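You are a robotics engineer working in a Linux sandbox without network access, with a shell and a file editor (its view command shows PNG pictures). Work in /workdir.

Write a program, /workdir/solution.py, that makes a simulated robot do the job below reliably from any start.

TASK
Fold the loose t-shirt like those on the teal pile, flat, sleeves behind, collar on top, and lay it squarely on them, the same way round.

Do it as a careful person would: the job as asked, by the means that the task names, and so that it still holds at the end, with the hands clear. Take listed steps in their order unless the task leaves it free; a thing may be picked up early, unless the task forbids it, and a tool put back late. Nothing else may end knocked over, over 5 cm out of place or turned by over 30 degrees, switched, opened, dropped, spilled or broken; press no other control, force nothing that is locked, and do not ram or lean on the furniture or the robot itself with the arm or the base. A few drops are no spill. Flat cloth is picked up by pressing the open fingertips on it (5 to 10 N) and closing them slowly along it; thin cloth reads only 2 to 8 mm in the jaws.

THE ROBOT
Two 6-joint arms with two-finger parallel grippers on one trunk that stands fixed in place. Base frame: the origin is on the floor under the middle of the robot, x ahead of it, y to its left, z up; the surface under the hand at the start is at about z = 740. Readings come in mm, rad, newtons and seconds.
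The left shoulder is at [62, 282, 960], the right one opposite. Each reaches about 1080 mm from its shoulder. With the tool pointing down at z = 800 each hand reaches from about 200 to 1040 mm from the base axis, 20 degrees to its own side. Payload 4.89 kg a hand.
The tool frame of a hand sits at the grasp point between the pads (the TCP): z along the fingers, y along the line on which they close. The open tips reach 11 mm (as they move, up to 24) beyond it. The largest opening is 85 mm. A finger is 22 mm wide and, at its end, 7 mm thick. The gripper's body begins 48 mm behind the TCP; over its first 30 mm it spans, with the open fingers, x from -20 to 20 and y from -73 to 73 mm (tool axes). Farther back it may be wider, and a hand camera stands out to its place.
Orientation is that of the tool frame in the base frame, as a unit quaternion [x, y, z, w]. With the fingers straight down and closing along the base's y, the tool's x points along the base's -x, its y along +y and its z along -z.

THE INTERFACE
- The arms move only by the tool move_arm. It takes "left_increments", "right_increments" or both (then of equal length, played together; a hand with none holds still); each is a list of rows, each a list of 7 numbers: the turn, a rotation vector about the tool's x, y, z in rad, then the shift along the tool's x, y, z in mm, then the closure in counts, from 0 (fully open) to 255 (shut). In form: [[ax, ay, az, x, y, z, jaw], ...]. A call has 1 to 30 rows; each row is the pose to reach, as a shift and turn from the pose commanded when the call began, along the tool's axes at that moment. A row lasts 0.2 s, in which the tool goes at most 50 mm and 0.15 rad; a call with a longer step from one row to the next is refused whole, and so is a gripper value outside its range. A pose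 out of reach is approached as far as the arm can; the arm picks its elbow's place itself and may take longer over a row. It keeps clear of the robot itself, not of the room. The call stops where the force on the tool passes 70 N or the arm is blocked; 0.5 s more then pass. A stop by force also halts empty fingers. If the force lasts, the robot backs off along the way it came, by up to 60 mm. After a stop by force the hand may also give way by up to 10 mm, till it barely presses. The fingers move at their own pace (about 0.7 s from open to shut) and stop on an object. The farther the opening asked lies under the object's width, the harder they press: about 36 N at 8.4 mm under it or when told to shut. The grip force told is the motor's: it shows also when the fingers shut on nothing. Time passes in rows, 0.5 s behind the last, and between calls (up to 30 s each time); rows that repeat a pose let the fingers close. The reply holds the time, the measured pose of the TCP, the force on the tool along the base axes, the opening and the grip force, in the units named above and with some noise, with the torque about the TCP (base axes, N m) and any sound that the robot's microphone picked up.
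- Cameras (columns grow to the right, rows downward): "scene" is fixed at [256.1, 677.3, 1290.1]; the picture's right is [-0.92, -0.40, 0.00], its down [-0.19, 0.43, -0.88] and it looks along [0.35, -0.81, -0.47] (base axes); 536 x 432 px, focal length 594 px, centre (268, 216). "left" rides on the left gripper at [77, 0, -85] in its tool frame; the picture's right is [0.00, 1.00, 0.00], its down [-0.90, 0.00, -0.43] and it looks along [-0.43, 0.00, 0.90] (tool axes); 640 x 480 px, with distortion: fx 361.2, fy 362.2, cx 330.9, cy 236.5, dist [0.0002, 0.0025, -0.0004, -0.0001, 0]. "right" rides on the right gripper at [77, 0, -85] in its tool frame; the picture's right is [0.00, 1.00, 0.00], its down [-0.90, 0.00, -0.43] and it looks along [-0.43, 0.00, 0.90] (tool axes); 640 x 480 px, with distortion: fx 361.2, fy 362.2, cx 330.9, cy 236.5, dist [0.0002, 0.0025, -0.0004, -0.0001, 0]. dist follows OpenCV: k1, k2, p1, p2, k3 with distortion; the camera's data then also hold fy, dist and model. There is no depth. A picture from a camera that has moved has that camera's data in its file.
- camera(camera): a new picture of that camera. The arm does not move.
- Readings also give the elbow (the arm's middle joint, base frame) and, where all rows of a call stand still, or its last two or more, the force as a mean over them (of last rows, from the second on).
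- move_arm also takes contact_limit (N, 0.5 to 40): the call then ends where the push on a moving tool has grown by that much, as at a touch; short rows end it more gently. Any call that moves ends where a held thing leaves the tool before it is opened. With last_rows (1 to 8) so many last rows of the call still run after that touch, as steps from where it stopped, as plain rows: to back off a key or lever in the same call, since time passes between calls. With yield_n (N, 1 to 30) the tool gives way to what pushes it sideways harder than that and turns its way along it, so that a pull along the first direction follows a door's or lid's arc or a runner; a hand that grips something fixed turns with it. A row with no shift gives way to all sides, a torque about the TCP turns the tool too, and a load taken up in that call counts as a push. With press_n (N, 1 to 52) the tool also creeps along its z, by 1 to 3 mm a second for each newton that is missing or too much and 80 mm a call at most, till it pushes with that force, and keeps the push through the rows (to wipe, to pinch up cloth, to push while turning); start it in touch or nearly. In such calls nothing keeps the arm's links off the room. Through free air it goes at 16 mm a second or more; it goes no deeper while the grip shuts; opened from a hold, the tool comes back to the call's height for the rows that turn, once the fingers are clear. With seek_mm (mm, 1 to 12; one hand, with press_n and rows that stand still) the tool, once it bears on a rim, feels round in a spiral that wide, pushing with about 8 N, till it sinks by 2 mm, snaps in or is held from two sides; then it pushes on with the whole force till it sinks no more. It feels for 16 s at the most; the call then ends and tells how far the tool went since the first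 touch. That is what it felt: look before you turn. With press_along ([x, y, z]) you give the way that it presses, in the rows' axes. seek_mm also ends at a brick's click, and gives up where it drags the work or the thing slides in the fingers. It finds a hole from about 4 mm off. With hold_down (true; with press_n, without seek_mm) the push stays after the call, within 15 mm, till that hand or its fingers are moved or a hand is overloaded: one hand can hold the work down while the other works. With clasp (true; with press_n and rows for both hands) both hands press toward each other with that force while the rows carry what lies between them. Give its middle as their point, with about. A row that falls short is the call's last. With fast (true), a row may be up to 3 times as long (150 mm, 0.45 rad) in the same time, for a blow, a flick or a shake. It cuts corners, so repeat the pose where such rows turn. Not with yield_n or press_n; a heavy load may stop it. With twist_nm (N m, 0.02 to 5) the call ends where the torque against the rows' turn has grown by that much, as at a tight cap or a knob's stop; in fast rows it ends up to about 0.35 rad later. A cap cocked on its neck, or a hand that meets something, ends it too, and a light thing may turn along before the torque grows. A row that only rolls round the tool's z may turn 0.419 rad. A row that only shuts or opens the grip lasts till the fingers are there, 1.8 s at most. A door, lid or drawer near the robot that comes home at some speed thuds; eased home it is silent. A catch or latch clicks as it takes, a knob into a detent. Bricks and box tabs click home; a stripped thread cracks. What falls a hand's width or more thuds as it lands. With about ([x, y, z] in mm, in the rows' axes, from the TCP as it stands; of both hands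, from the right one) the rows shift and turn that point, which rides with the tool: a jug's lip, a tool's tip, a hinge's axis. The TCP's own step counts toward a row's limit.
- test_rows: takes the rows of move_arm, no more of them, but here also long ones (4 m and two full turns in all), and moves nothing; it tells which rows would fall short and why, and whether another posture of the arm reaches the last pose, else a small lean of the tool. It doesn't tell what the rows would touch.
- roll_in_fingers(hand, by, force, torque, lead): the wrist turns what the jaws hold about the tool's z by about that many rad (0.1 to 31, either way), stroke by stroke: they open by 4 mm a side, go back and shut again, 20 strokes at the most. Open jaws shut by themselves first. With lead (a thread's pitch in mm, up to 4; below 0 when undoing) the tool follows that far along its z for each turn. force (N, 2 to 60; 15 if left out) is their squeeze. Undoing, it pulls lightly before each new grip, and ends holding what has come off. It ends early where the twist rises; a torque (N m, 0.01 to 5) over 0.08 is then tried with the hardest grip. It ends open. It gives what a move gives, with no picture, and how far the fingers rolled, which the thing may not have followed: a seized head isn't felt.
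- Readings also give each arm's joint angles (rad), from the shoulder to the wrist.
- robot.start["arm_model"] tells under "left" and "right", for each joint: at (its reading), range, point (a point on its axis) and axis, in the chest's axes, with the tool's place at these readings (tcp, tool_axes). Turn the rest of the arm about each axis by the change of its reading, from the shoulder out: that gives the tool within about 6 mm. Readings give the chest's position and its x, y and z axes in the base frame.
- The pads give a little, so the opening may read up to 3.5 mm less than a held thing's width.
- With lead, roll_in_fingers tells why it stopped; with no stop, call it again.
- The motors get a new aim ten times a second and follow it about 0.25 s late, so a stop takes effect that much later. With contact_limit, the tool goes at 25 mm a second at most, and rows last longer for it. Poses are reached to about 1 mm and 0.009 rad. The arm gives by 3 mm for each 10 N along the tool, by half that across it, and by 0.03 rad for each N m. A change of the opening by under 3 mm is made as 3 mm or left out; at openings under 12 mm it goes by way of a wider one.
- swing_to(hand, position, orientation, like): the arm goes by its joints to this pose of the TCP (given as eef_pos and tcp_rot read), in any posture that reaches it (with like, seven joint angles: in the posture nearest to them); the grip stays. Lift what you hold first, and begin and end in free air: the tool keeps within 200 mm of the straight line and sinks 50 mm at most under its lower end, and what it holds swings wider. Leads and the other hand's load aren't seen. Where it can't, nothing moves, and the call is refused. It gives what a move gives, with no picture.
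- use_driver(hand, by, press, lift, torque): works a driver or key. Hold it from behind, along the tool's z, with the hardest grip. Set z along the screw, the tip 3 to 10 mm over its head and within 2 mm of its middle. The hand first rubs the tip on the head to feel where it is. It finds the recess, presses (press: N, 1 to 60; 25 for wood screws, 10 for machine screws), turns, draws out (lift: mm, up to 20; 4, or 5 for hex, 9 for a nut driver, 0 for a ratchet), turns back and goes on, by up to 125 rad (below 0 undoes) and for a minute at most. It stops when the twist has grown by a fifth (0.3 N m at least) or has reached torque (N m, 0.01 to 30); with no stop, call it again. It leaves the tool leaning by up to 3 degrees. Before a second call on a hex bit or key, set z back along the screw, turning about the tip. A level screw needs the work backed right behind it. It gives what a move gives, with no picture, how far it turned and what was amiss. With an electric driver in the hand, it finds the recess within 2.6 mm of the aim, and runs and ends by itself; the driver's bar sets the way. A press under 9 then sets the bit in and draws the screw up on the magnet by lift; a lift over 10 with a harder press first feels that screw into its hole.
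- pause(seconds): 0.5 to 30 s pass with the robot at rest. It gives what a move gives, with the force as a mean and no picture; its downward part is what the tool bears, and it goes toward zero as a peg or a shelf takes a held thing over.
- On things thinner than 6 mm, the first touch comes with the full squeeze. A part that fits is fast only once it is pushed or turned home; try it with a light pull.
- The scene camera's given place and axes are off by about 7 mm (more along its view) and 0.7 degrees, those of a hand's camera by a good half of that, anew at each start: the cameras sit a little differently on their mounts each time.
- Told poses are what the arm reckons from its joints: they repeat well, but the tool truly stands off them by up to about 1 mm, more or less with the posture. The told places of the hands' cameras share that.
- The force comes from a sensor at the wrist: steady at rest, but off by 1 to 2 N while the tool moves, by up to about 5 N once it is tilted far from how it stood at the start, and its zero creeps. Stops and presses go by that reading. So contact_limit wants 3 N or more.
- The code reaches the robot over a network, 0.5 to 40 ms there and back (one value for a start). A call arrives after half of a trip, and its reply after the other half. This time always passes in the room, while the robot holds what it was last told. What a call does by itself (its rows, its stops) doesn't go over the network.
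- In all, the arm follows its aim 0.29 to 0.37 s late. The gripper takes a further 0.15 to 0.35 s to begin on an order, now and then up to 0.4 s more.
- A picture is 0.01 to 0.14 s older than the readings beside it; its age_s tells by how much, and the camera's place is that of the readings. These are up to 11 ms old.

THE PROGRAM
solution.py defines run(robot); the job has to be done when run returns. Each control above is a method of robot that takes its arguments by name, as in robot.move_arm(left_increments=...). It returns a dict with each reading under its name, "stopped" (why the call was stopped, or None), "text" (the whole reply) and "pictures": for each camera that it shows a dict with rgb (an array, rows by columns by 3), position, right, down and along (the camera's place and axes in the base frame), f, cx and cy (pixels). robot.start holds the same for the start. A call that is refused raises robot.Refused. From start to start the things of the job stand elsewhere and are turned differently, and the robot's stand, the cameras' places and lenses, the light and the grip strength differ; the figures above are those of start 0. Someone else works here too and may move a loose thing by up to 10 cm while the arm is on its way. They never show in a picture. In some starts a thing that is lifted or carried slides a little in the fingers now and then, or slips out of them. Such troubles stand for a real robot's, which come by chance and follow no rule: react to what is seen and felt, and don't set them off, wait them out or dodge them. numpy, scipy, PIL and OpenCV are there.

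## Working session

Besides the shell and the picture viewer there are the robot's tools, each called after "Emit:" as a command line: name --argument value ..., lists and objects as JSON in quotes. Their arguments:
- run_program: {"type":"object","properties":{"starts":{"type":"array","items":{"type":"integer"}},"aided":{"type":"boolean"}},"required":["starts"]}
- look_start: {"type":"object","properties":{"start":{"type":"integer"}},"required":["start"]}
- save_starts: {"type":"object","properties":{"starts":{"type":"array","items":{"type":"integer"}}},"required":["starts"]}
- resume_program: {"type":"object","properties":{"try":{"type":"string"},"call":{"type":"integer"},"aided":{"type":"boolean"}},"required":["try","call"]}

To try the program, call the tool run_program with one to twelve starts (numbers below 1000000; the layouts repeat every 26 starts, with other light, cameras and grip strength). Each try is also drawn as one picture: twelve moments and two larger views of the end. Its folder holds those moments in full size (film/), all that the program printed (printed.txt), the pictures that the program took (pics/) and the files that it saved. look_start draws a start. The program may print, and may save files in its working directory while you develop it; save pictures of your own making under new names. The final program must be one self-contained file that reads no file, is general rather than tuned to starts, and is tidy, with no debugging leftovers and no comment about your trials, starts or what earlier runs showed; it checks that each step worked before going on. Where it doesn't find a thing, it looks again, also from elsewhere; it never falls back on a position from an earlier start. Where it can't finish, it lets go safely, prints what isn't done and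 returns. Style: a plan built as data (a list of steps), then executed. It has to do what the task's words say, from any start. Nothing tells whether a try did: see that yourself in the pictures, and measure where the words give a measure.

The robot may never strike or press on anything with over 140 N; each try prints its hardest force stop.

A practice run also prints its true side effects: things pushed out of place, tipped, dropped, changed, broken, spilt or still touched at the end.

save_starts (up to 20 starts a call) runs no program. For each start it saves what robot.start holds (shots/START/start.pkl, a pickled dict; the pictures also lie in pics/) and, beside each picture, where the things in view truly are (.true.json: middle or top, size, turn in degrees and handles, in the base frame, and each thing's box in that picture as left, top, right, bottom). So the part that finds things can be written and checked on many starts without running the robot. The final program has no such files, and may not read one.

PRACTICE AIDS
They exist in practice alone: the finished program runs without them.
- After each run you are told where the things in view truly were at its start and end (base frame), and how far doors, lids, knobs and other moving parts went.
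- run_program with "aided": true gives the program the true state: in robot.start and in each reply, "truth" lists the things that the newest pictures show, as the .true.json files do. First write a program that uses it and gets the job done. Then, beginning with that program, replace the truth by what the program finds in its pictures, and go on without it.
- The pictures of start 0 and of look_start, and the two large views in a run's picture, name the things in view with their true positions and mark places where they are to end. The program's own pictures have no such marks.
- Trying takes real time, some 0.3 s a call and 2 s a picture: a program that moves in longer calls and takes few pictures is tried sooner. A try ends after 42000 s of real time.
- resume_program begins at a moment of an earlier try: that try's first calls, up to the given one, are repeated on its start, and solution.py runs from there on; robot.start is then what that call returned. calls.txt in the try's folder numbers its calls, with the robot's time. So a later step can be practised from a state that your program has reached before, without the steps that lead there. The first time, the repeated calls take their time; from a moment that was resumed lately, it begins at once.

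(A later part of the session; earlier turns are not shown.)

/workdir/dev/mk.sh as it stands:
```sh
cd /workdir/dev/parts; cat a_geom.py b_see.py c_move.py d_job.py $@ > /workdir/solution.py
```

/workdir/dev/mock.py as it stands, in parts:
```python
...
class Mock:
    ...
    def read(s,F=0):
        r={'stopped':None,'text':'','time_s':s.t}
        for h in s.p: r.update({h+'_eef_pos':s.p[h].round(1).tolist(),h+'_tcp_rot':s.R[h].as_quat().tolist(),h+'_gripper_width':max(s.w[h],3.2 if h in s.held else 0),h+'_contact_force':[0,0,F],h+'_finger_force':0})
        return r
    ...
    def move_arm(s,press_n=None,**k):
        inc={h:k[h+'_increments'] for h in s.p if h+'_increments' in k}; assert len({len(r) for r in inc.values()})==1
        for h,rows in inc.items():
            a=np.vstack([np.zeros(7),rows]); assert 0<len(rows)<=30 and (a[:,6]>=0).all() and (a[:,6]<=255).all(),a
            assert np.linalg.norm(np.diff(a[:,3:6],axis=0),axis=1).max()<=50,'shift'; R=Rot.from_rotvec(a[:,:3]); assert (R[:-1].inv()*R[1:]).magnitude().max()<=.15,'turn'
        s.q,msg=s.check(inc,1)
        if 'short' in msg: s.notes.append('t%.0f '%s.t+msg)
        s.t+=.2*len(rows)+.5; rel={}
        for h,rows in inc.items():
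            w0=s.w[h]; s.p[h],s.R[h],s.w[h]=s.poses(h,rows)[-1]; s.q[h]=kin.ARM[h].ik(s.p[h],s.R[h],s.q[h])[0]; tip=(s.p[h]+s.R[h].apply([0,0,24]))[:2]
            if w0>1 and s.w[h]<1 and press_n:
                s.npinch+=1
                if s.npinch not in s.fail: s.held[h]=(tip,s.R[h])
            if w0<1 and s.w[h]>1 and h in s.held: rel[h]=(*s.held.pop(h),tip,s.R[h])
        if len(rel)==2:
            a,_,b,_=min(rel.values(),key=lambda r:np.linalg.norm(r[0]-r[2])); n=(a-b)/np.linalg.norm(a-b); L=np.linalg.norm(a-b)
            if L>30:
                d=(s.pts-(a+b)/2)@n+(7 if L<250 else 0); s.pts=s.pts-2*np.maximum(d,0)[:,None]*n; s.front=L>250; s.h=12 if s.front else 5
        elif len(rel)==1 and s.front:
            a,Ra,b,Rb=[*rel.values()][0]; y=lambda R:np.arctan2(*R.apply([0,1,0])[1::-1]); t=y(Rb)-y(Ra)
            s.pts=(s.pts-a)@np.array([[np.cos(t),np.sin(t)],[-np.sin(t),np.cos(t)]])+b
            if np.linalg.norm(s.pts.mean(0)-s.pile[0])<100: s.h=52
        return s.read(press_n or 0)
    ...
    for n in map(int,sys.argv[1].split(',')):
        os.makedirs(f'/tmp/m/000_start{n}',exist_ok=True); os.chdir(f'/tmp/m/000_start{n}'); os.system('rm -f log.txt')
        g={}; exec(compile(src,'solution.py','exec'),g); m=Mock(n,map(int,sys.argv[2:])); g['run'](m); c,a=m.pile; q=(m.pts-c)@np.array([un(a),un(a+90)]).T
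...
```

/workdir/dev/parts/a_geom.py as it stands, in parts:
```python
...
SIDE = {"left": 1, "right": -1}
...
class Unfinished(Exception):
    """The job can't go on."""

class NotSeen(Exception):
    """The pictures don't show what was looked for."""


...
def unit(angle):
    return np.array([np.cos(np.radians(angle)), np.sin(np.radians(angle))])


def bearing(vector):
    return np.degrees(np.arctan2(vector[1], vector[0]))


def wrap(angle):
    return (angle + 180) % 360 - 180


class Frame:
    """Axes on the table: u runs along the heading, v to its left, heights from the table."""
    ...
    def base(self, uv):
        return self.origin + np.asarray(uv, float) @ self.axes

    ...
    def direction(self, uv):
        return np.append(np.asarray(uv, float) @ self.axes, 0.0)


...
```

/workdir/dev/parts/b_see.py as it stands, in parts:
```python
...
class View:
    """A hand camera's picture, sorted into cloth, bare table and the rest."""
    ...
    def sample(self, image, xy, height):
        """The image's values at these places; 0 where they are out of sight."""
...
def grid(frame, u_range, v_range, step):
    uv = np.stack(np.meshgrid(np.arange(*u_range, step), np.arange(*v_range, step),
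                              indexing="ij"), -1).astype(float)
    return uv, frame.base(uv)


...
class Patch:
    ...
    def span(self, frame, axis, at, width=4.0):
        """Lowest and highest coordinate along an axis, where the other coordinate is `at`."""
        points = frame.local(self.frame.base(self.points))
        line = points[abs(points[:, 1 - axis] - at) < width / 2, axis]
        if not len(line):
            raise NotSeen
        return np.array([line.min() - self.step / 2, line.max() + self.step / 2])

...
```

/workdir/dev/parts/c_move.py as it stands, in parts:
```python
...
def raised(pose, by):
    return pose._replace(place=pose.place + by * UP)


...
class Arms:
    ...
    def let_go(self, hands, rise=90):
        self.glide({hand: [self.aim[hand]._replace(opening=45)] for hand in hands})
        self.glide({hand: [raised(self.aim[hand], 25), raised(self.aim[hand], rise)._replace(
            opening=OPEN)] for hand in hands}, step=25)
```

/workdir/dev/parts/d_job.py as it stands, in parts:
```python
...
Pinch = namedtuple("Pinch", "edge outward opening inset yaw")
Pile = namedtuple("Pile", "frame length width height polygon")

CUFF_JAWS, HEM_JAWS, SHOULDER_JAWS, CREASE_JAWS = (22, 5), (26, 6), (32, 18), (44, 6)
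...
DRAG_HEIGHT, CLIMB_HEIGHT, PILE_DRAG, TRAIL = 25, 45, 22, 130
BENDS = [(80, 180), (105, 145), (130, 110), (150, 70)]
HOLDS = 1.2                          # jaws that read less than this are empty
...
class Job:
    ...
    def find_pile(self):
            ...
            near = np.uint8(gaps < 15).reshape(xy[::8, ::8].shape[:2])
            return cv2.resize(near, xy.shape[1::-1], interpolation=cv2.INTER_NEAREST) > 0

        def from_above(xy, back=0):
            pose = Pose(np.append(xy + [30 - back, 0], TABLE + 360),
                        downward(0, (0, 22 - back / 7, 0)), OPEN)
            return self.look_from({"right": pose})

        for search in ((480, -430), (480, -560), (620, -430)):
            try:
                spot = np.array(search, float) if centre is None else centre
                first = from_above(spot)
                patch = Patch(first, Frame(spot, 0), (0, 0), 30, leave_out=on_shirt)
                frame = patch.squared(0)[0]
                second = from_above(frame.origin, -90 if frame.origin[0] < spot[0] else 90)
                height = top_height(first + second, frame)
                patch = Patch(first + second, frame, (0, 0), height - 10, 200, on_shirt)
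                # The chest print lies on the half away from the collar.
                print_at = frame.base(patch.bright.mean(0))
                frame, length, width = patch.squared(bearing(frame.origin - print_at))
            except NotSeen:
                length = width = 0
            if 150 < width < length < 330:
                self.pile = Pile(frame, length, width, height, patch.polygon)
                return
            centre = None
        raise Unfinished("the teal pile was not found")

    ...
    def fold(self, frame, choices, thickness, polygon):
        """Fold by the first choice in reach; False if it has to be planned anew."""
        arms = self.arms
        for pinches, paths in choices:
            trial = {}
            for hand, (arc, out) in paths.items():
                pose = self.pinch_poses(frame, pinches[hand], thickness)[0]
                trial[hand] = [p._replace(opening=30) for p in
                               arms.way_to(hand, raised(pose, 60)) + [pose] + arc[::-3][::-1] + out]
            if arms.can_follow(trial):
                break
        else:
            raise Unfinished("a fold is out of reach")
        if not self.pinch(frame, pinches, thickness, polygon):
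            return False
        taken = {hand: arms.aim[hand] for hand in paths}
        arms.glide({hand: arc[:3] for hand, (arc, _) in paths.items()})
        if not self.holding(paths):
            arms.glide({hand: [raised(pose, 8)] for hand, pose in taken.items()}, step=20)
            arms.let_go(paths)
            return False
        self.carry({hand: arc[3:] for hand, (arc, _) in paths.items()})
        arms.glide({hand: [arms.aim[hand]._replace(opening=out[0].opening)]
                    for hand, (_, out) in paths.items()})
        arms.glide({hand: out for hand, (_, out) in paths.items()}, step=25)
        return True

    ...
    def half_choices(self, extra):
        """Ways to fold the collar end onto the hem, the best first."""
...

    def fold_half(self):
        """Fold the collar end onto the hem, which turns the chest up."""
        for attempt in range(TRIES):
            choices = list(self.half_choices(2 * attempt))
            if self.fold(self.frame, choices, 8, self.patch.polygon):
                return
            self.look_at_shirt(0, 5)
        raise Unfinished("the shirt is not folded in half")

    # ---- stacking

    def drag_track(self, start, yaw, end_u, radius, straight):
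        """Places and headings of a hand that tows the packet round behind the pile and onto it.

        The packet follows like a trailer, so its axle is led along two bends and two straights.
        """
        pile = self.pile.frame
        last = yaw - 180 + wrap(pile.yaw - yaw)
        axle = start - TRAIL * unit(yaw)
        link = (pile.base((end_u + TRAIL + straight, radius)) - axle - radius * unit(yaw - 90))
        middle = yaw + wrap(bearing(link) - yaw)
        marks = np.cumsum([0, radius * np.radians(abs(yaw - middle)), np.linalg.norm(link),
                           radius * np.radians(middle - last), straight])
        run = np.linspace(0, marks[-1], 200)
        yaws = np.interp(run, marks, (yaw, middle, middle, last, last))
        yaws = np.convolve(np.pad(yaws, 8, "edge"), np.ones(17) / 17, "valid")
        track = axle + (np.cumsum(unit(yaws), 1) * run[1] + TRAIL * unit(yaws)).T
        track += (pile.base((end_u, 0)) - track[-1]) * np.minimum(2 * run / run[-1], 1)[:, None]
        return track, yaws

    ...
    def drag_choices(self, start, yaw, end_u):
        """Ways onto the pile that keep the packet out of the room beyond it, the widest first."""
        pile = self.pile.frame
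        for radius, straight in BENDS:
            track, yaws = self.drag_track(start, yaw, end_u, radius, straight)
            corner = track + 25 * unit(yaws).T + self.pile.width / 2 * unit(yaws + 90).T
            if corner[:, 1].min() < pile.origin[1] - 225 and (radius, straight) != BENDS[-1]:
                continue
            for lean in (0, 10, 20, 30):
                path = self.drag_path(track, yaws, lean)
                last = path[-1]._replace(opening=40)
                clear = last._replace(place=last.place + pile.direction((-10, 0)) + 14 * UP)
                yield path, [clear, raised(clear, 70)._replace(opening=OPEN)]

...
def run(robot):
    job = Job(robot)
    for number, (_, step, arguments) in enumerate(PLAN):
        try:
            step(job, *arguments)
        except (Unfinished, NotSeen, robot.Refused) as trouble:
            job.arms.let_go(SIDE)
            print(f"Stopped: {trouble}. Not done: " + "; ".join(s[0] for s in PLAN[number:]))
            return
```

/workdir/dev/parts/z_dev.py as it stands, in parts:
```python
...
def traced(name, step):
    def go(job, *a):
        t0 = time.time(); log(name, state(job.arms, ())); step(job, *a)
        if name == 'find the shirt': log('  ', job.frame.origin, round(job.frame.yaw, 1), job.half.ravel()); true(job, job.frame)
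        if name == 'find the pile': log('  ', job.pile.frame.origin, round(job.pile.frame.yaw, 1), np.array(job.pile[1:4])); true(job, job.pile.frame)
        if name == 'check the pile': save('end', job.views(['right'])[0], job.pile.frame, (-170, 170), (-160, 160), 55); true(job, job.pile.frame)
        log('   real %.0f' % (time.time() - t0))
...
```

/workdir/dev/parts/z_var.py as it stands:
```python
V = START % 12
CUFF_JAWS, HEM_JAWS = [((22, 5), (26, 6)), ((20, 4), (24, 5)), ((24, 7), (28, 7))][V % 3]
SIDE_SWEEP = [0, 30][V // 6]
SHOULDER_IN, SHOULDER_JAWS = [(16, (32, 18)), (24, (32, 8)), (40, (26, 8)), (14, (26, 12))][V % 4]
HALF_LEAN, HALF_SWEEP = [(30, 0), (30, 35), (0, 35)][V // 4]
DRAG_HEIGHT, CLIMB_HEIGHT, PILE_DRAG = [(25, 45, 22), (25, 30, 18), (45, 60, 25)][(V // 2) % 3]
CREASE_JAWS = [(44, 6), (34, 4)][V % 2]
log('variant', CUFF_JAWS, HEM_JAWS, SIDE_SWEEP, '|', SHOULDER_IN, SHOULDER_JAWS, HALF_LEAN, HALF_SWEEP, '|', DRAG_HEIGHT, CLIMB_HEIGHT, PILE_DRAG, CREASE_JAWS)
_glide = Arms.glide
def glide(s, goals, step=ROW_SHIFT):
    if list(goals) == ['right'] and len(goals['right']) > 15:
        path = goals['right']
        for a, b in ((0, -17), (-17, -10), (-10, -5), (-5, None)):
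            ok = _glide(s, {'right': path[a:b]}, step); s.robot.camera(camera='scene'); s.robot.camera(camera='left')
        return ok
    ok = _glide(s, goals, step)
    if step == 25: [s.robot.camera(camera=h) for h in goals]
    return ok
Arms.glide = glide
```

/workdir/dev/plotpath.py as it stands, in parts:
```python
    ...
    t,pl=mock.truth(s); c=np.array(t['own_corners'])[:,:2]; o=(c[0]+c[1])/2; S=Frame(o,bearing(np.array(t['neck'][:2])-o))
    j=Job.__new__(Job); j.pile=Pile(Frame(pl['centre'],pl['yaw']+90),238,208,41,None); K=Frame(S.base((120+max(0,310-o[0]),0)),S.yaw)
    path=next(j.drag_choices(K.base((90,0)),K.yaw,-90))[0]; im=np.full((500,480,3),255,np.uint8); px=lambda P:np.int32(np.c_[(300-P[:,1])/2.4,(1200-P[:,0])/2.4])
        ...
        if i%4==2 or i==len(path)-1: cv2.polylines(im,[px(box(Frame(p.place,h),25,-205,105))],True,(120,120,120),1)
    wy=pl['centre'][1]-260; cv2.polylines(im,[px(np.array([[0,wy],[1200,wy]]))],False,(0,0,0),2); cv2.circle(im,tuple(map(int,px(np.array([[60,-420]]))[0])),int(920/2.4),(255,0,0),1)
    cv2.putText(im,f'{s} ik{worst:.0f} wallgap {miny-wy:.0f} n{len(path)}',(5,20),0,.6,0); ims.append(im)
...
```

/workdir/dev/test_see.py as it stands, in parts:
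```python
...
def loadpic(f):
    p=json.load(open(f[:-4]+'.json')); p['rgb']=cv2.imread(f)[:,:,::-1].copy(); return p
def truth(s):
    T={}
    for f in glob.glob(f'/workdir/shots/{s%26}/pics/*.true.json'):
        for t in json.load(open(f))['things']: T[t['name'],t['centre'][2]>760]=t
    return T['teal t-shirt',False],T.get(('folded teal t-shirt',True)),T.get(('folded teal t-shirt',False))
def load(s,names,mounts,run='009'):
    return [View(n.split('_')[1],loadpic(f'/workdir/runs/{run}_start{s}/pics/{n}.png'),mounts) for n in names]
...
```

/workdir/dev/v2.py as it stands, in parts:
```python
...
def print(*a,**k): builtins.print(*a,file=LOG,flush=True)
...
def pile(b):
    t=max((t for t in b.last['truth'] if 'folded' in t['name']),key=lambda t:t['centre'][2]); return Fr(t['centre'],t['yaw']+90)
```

View /workdir/dev/t.png

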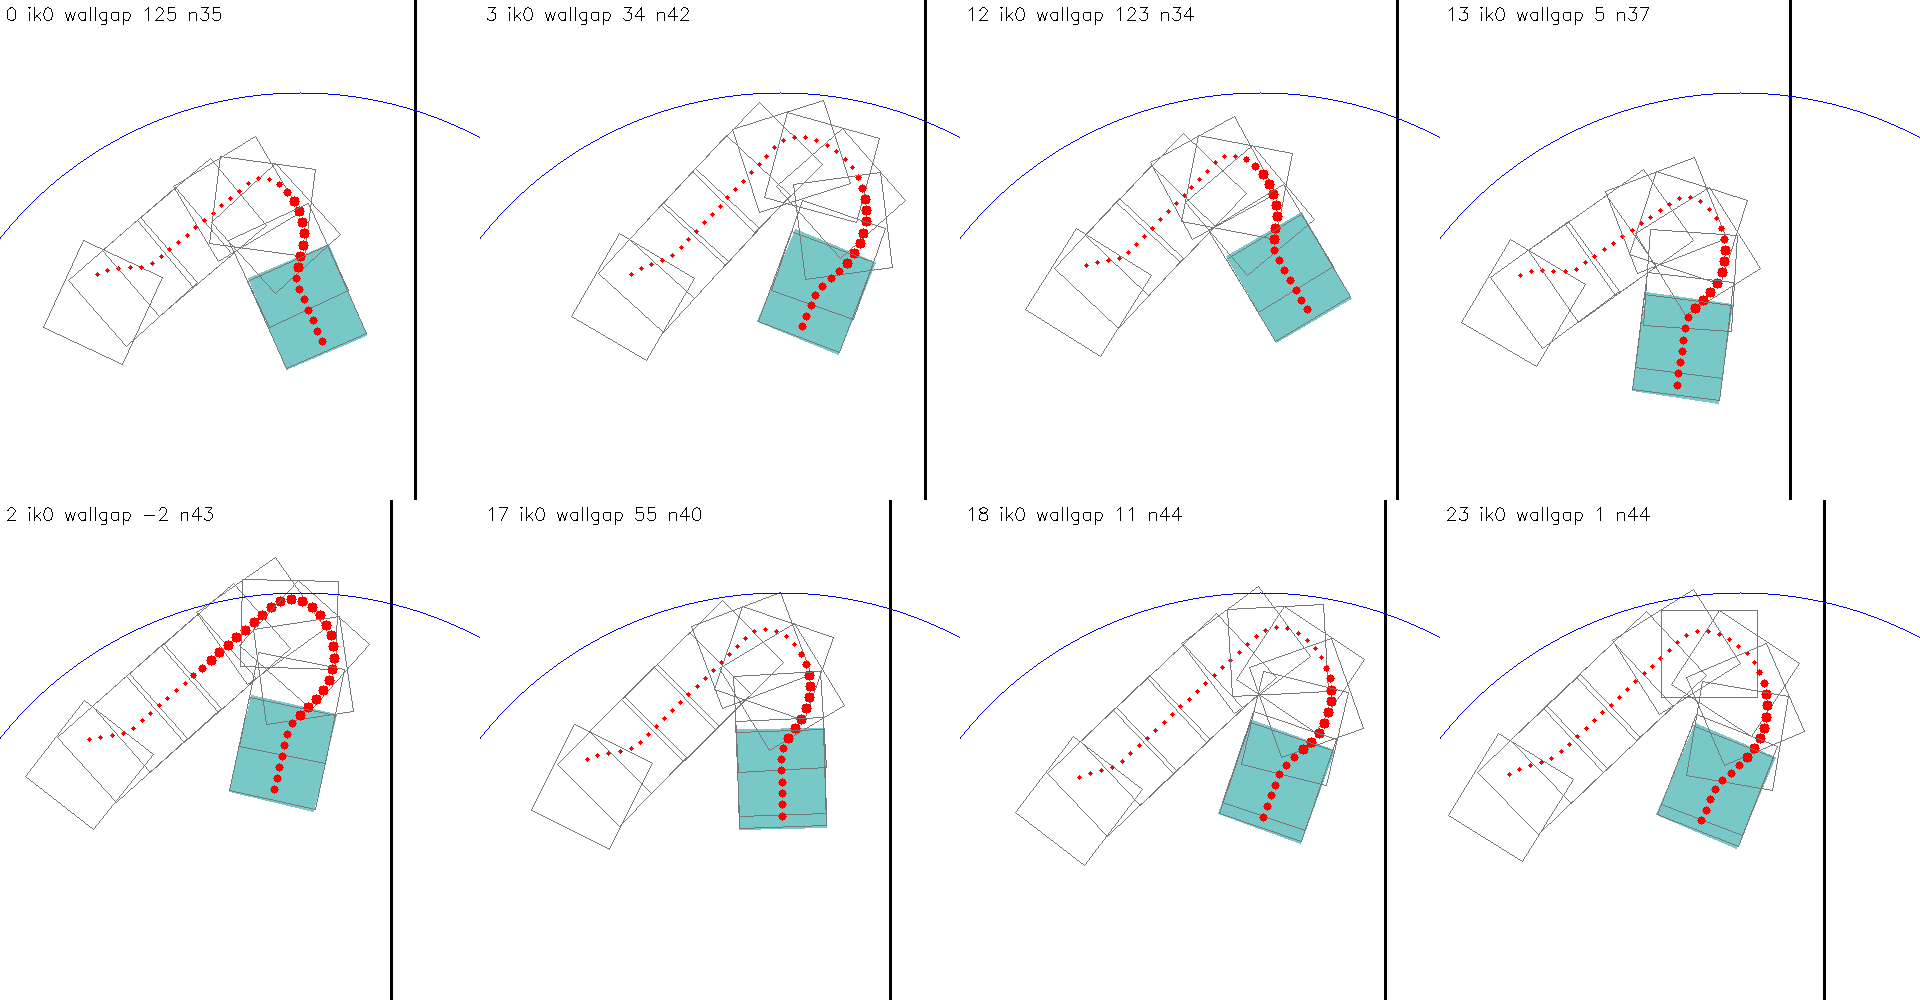

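```bash
cd /workdir && cat > dev/ov4.py <<'EOF'
exec(open('/workdir/dev/test_see.py').read().split("if __name__")[0])
ims=[]
for s in range(12,24):
    mounts={h:np.zeros(6) for h in SIDE}
    _,t,l=truth(s); F=Frame(t['centre'],0); uv,xy=grid(F,(-300,700),(-400,200),2.); out=None
    for n in('003_right','000_right'):
        v=View('right',loadpic(f'runs/009_start{s}/pics/{n}.png'),mounts); im=v.sample(loadpic(f'runs/009_start{s}/pics/{n}.png')['rgb'],xy,0)
        if n=='003_right':
            pr=np.median(im[100:220,:120,0].astype(float),0); k=np.argmin((pr-cv2.GaussianBlur(pr[None],(0,0),5)[0])[15:110]*(cv2.erode(np.uint8(pr>20)[None],np.ones((1,25)))[0][15:110]))+15
        out=im if out is None else np.where((uv[...,:1]+t['centre'][0]>700)&(im>0),im,out)
    print(s,t['centre'][:2],t['yaw']+90,'wall',uv[0,k,1],uv[0,k,1]+t['centre'][1])
    im=np.clip(out[::-1,::-1,::-1]*1.3,0,255).astype(np.uint8).copy(); cv2.line(im,(230,0),(230,500),(0,0,255),1); cv2.line(im,(0,int((700-(1000-t['centre'][0]))/2)),(40,int((700-(1000-t['centre'][0]))/2)),(0,0,255),2); ims.append(im)
cv2.imwrite('dev/t.png',np.vstack([np.hstack(ims[i:i+6]) for i in range(0,len(ims),6)]))
EOF
python3 dev/ov4.py
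```

```text
12 [534.0, -489.0] 30.0 wall -250.0 -739.0
13 [365.0, -282.0] -8.0 wall -370.0 -652.0
14 [476.0, -411.0] 12.0 wall -278.0 -689.0
15 [470.0, -423.0] -12.0 wall -320.0 -743.0
16 [474.0, -428.0] 19.0 wall -270.0 -698.0
17 [531.0, -425.0] 1.0 wall -278.0 -703.0
18 [523.0, -460.0] -20.0 wall -280.0 -740.0
19 [436.0, -426.0] -2.0 wall -274.0 -700.0
20 [480.0, -384.0] 15.0 wall -270.0 -654.0
21 [478.0, -435.0] -16.0 wall -310.0 -745.0
22 [431.0, -419.0] 26.0 wall -326.0 -745.0
23 [513.0, -363.0] -23.0 wall -290.0 -653.0
```

View /workdir/dev/t.png

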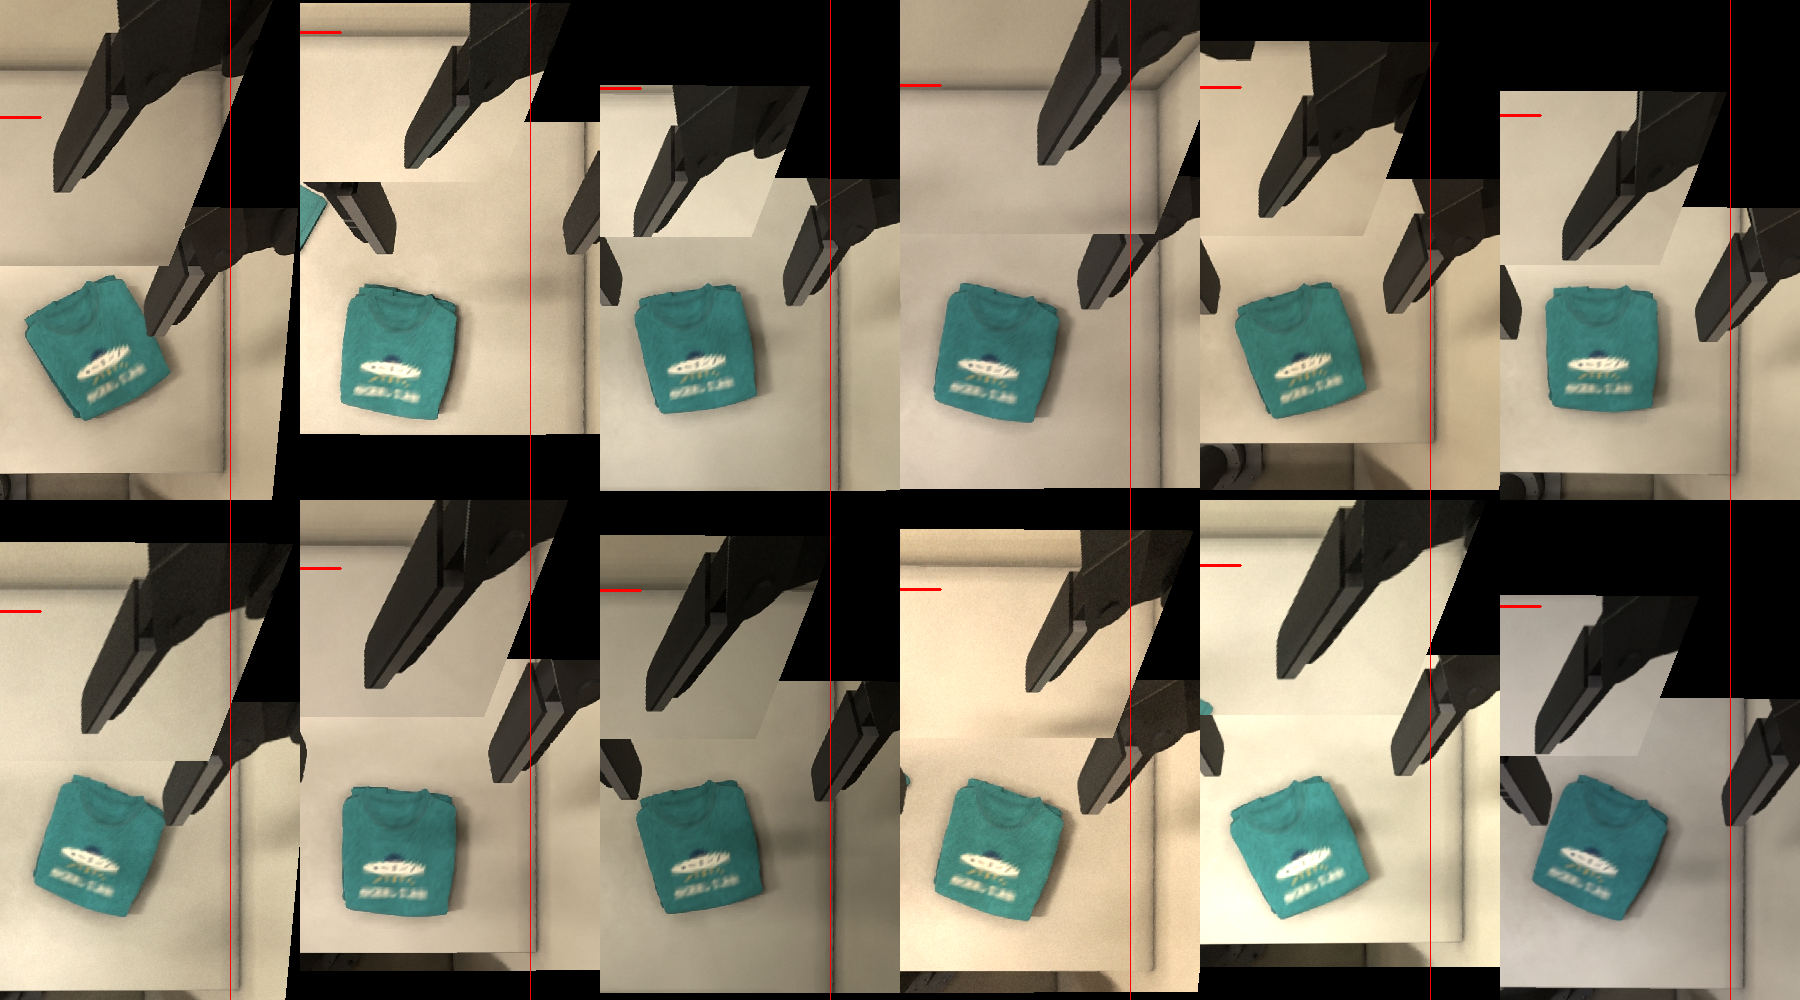

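```bash
cd /workdir && python3 - <<'EOF'
p='dev/parts/b_see.py'; s=open(p).read()
s+='''
def wall_beside(views, centre):
    """The y of the dark line at the foot of the wall right of a pile; close by if none shows."""
    _, xy = grid(Frame(centre, 0), (-130, 130), (-420, -170), 2)
    shade = np.median(np.max([view.sample(view.red, xy, 0) for view in views], 0), 0)[::-1]
    around = cv2.morphologyEx(shade[None], cv2.MORPH_CLOSE, np.ones((1, 15)))[0]
    dark = np.flatnonzero(shade < 0.9 * around)
    return xy[0, ::-1, 1][dark[0]] if len(dark) else centre[1] - 240

'''
open(p,'w').write(s)
p='dev/parts/d_job.py'; s=open(p).read()
s=s.replace('"frame length width height polygon"','"frame length width height polygon wall"')
s=s.replace("Pile(frame, length, width, height, patch.polygon)","Pile(frame, length, width, height, patch.polygon,\n                                 wall_beside(first + second, frame.origin))")
s=s.replace("((480, -430), (480, -560), (620, -430))","((480, -430), (620, -430), (380, -330))")
a=s.index("        link = (pile.base"); b=s.index("        run = np.linspace(0, marks[-1]")
s=s[:a]+'''        link = pile.base((end_u + TRAIL + straight, radius)) - axle - FIRST_BEND * unit(yaw - 90)
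        skew = np.arcsin(np.clip((FIRST_BEND - radius) / np.linalg.norm(link), -0.9, 0.9))
        middle = yaw + wrap(bearing(link) - np.degrees(skew) - yaw)
        marks = np.cumsum([0, FIRST_BEND * np.radians(abs(yaw - middle)),
                           np.linalg.norm(link) * np.cos(skew),
                           radius * np.radians(middle - last), straight])
'''+s[b:]
s=s.replace("BENDS = [(80, 180), (105, 145), (130, 110), (150, 70)]","FIRST_BEND, BENDS = 220, [(90, 160), (110, 135), (130, 105), (160, 70), (200, 35)]")
s=s.replace("""            if corner[:, 1].min() < pile.origin[1] - 225 and (radius, straight) != BENDS[-1]:
""","""            room = min(corner[:, 1].min() - 20, track[:, 1].min() - 170) - self.pile.wall
            if room < 0 and (radius, straight) != BENDS[-1]:
""")
s=s.replace("Ways onto the pile that keep the packet out of the room beyond it, the widest first.","Ways onto the pile that keep packet and wrist off the wall, the widest first.")
open(p,'w').write(s)
p='dev/plotpath.py'; s=open(p).read()
s=s.replace("238,208,41,None)","238,208,41,None,WALL.get(s,pl['centre'][1]-260))").replace("wy=pl['centre'][1]-260","wy=j.pile.wall").replace("ims=[]","ims=[]; WALL={12:-739,13:-652,17:-703,18:-740,23:-653,0:-698}")
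open(p,'w').write(s)
p='dev/parts/z_dev.py'; s=open(p).read()
s=s.replace("np.array(job.pile[1:4]))","np.array(job.pile[1:4]), 'wall', job.pile.wall)")
open(p,'w').write(s)
EOF
python3 dev/plotpath.py 0,3,12,13,2,17,18,23; cat > dev/tw.py <<'EOF'
exec(open('/workdir/dev/test_see.py').read().split("if __name__")[0])
for s in range(12,24):
    mounts={h:np.zeros(6) for h in SIDE}; t=truth(s)[1]
    print(wall_beside(load(s,['003_right'],mounts),np.array(t['centre'][:2])),end=' ')
EOF
python3 dev/tw.py
```

```text
-731.0 -644.0 -681.0 -737.0 -690.0 -695.0 -732.0 -692.0 -644.0 -737.0 -737.0 -643.0 
```

View /workdir/dev/t.png

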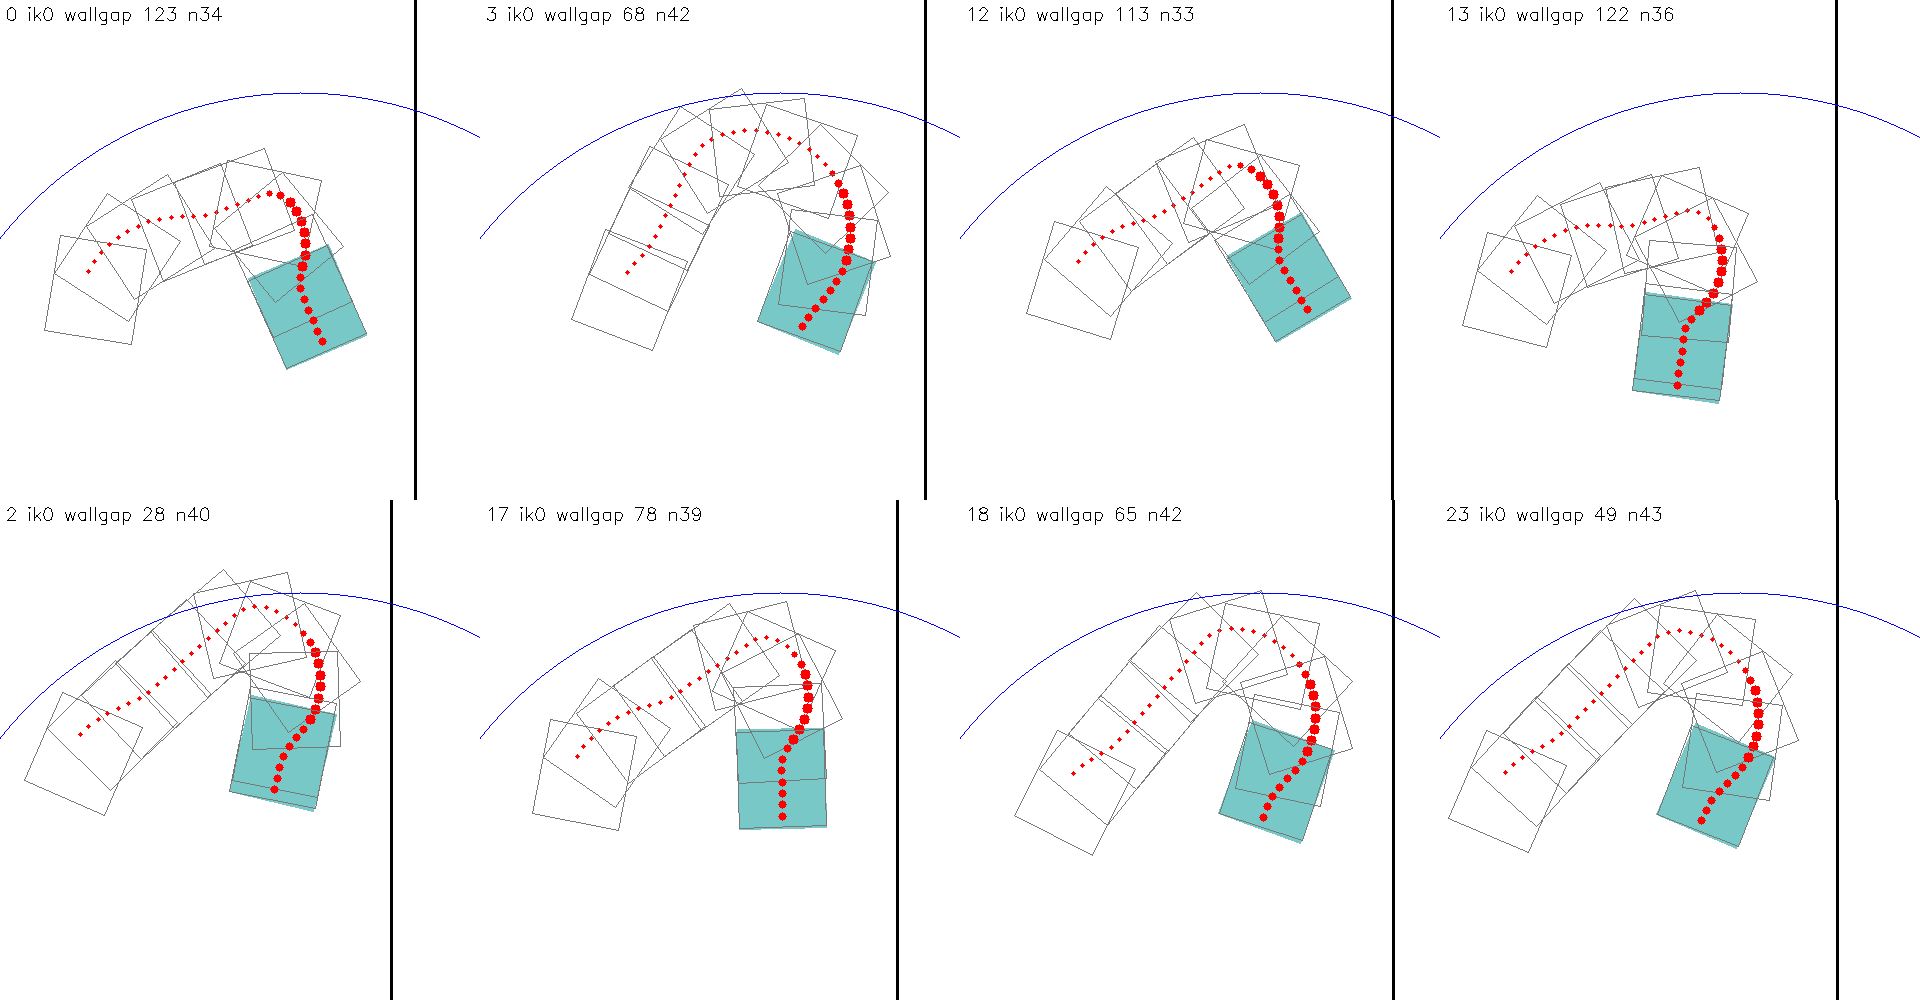

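```bash
cd /workdir && sh dev/mk.sh z_dev.py z_var.py; (python3 dev/mock.py 0,1,2,3,4,5,6,7,8,9,10,11,12 > /tmp/a.txt 2>&1 & python3 dev/mock.py 13,14,15,16,17,18,19,20,21,22,23,24,25 > /tmp/b.txt 2>&1; wait); cat /tmp/a.txt /tmp/b.txt | cut -c1-250; grep -c "no:" /tmp/m/*/log.txt | tr '\n' ' ' | sed 's#/tmp/m/000_start##g;s#/log.txt##g'
```

```text
0 t=82 [-125. -105.] [124. 105.] []
1 t=79 [-124. -104.] [125. 105.] []
Stopped: a fold is out of reach. Not done: fold the collar end onto the hem; lay the shirt on the pile; check the pile
2 t=44 [-319.  365.] [196. 635.] []
3 t=84 [-125. -106.] [124. 104.] []
4 t=82 [-126. -106.] [123. 105.] []
5 t=81 [-125. -106.] [124. 106.] []
6 t=81 [-125. -106.] [125. 105.] []
7 t=80 [-126. -107.] [126. 107.] []
8 t=79 [-124. -105.] [125. 106.] []
9 t=81 [-125. -105.] [124. 104.] []
10 t=83 [-125. -106.] [125. 106.] []
11 t=82 [-125. -106.] [125. 106.] []
12 t=80 [-125. -106.] [126. 104.] []
13 t=80 [-137. -106.] [135. 107.] []
14 t=82 [-125. -105.] [124. 106.] []
15 t=82 [-136. -107.] [137. 105.] []
16 t=80 [-126. -105.] [124. 104.] []
17 t=82 [-125. -105.] [125. 105.] []
18 t=83 [-125. -106.] [125. 104.] []
19 t=83 [-125. -106.] [124. 105.] []
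20 t=82 [-125. -106.] [125. 105.] []
21 t=80 [-125. -106.] [124. 105.] []
22 t=80 [-125. -105.] [125. 105.] []
23 t=80 [-125. -106.] [126. 107.] []
24 t=80 [-125. -106.] [124. 106.] []
25 t=83 [-126. -107.] [123. 107.] []
0:0 1:1 10:0 11:0 12:0 13:2 14:0 15:1 16:1 17:0 18:0 19:0 2:7 20:0 21:0 22:0 23:1 24:0 25:0 3:0 4:0 5:0 6:0 7:0 8:1 9:1 
```

```bash
cd /workdir && grep "no:" /tmp/m/000_start2/log.txt | head -3; python3 - <<'EOF'
p='dev/parts/a_geom.py'; s=open(p).read()
s=s.replace('''class NotSeen(Exception):
    """The pictures don't show what was looked for."""
''','''class NotSeen(Unfinished):
    """The pictures don't show what was looked for."""


class OutOfReach(Unfinished):
    """The arms can't make a move."""
''')
open(p,'w').write(s)
p='dev/parts/d_job.py'; s=open(p).read()
s=s.replace('raise Unfinished("a fold is out of reach")','raise OutOfReach("a fold is out of reach")')
s=s.replace("""            choices = list(self.half_choices(2 * attempt))
            if self.fold(self.frame, choices, 8, self.patch.polygon):
                return
""","""            choices = list(self.half_choices(2 * attempt))
            try:
                if self.fold(self.frame, choices, 8, self.patch.polygon):
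                    return
            except OutOfReach:
                self.draw_nearer()
""")
s=s.replace('''    def fold_half(self):''','''    def draw_nearer(self, by=60):
        """Pull the strip toward the robot by the middle of its hem."""
        hand = "left" if self.frame.origin[1] > 0 else "right"
        pinch = Pinch((self.patch.span(self.frame, 0, 0)[0], 0), 180, *HEM_JAWS, -90 * SIDE[hand])
        if self.pinch(self.frame, {hand: pinch}, 3, self.patch.polygon):
            taken = self.arms.aim[hand]
            moved = taken._replace(place=taken.place + self.frame.direction((-by, 0)))
            self.arms.glide({hand: [raised(taken, 10), raised(moved, 10)]}, step=20)
            self.arms.let_go([hand])

    def fold_half(self):''')
s=s.replace("except (Unfinished, NotSeen, robot.Refused)","except (Unfinished, robot.Refused)")
open(p,'w').write(s)
p='dev/mock.py'; s=open(p).read()
s=s.replace("elif len(rel)==1 and s.front:","elif len(rel)==1:")
open(p,'w').write(s)
EOF
sh dev/mk.sh z_dev.py z_var.py; python3 dev/mock.py 2; python3 dev/mock.py 5 1 4 9
```

```text
   no: right short row 6 reach 99
   no: right short row 1 reach 44
   no: right short row 1 reach 44
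2 t=91 [-124. -105.] [126. 105.] ['t75 right short row 15 reach 41']
5 t=124 [-126. -107.] [125. 107.] []
```

```bash
cd /workdir && python3 - <<'EOF'
p='dev/parts/d_job.py'; s=open(p).read()
s=s.replace("FIRST_BEND, BENDS = 220, [(90, 160), (110, 135), (130, 105), (160, 70), (200, 35)]","""FIRST_BEND = 220
BENDS = [(90, 160), (110, 135), (90, 120), (130, 105), (100, 85), (160, 70), (120, 50),
         (200, 35), (150, 15)]""")
open(p,'w').write(s)
EOF
sh dev/mk.sh z_dev.py z_var.py; python3 dev/mock.py 2,9,3; grep -c no: /tmp/m/000_start2/log.txt
```

```text
2 t=90 [-126. -106.] [128. 109.] []
9 t=81 [-125. -105.] [124. 104.] []
3 t=84 [-125. -106.] [124. 104.] []
11
```

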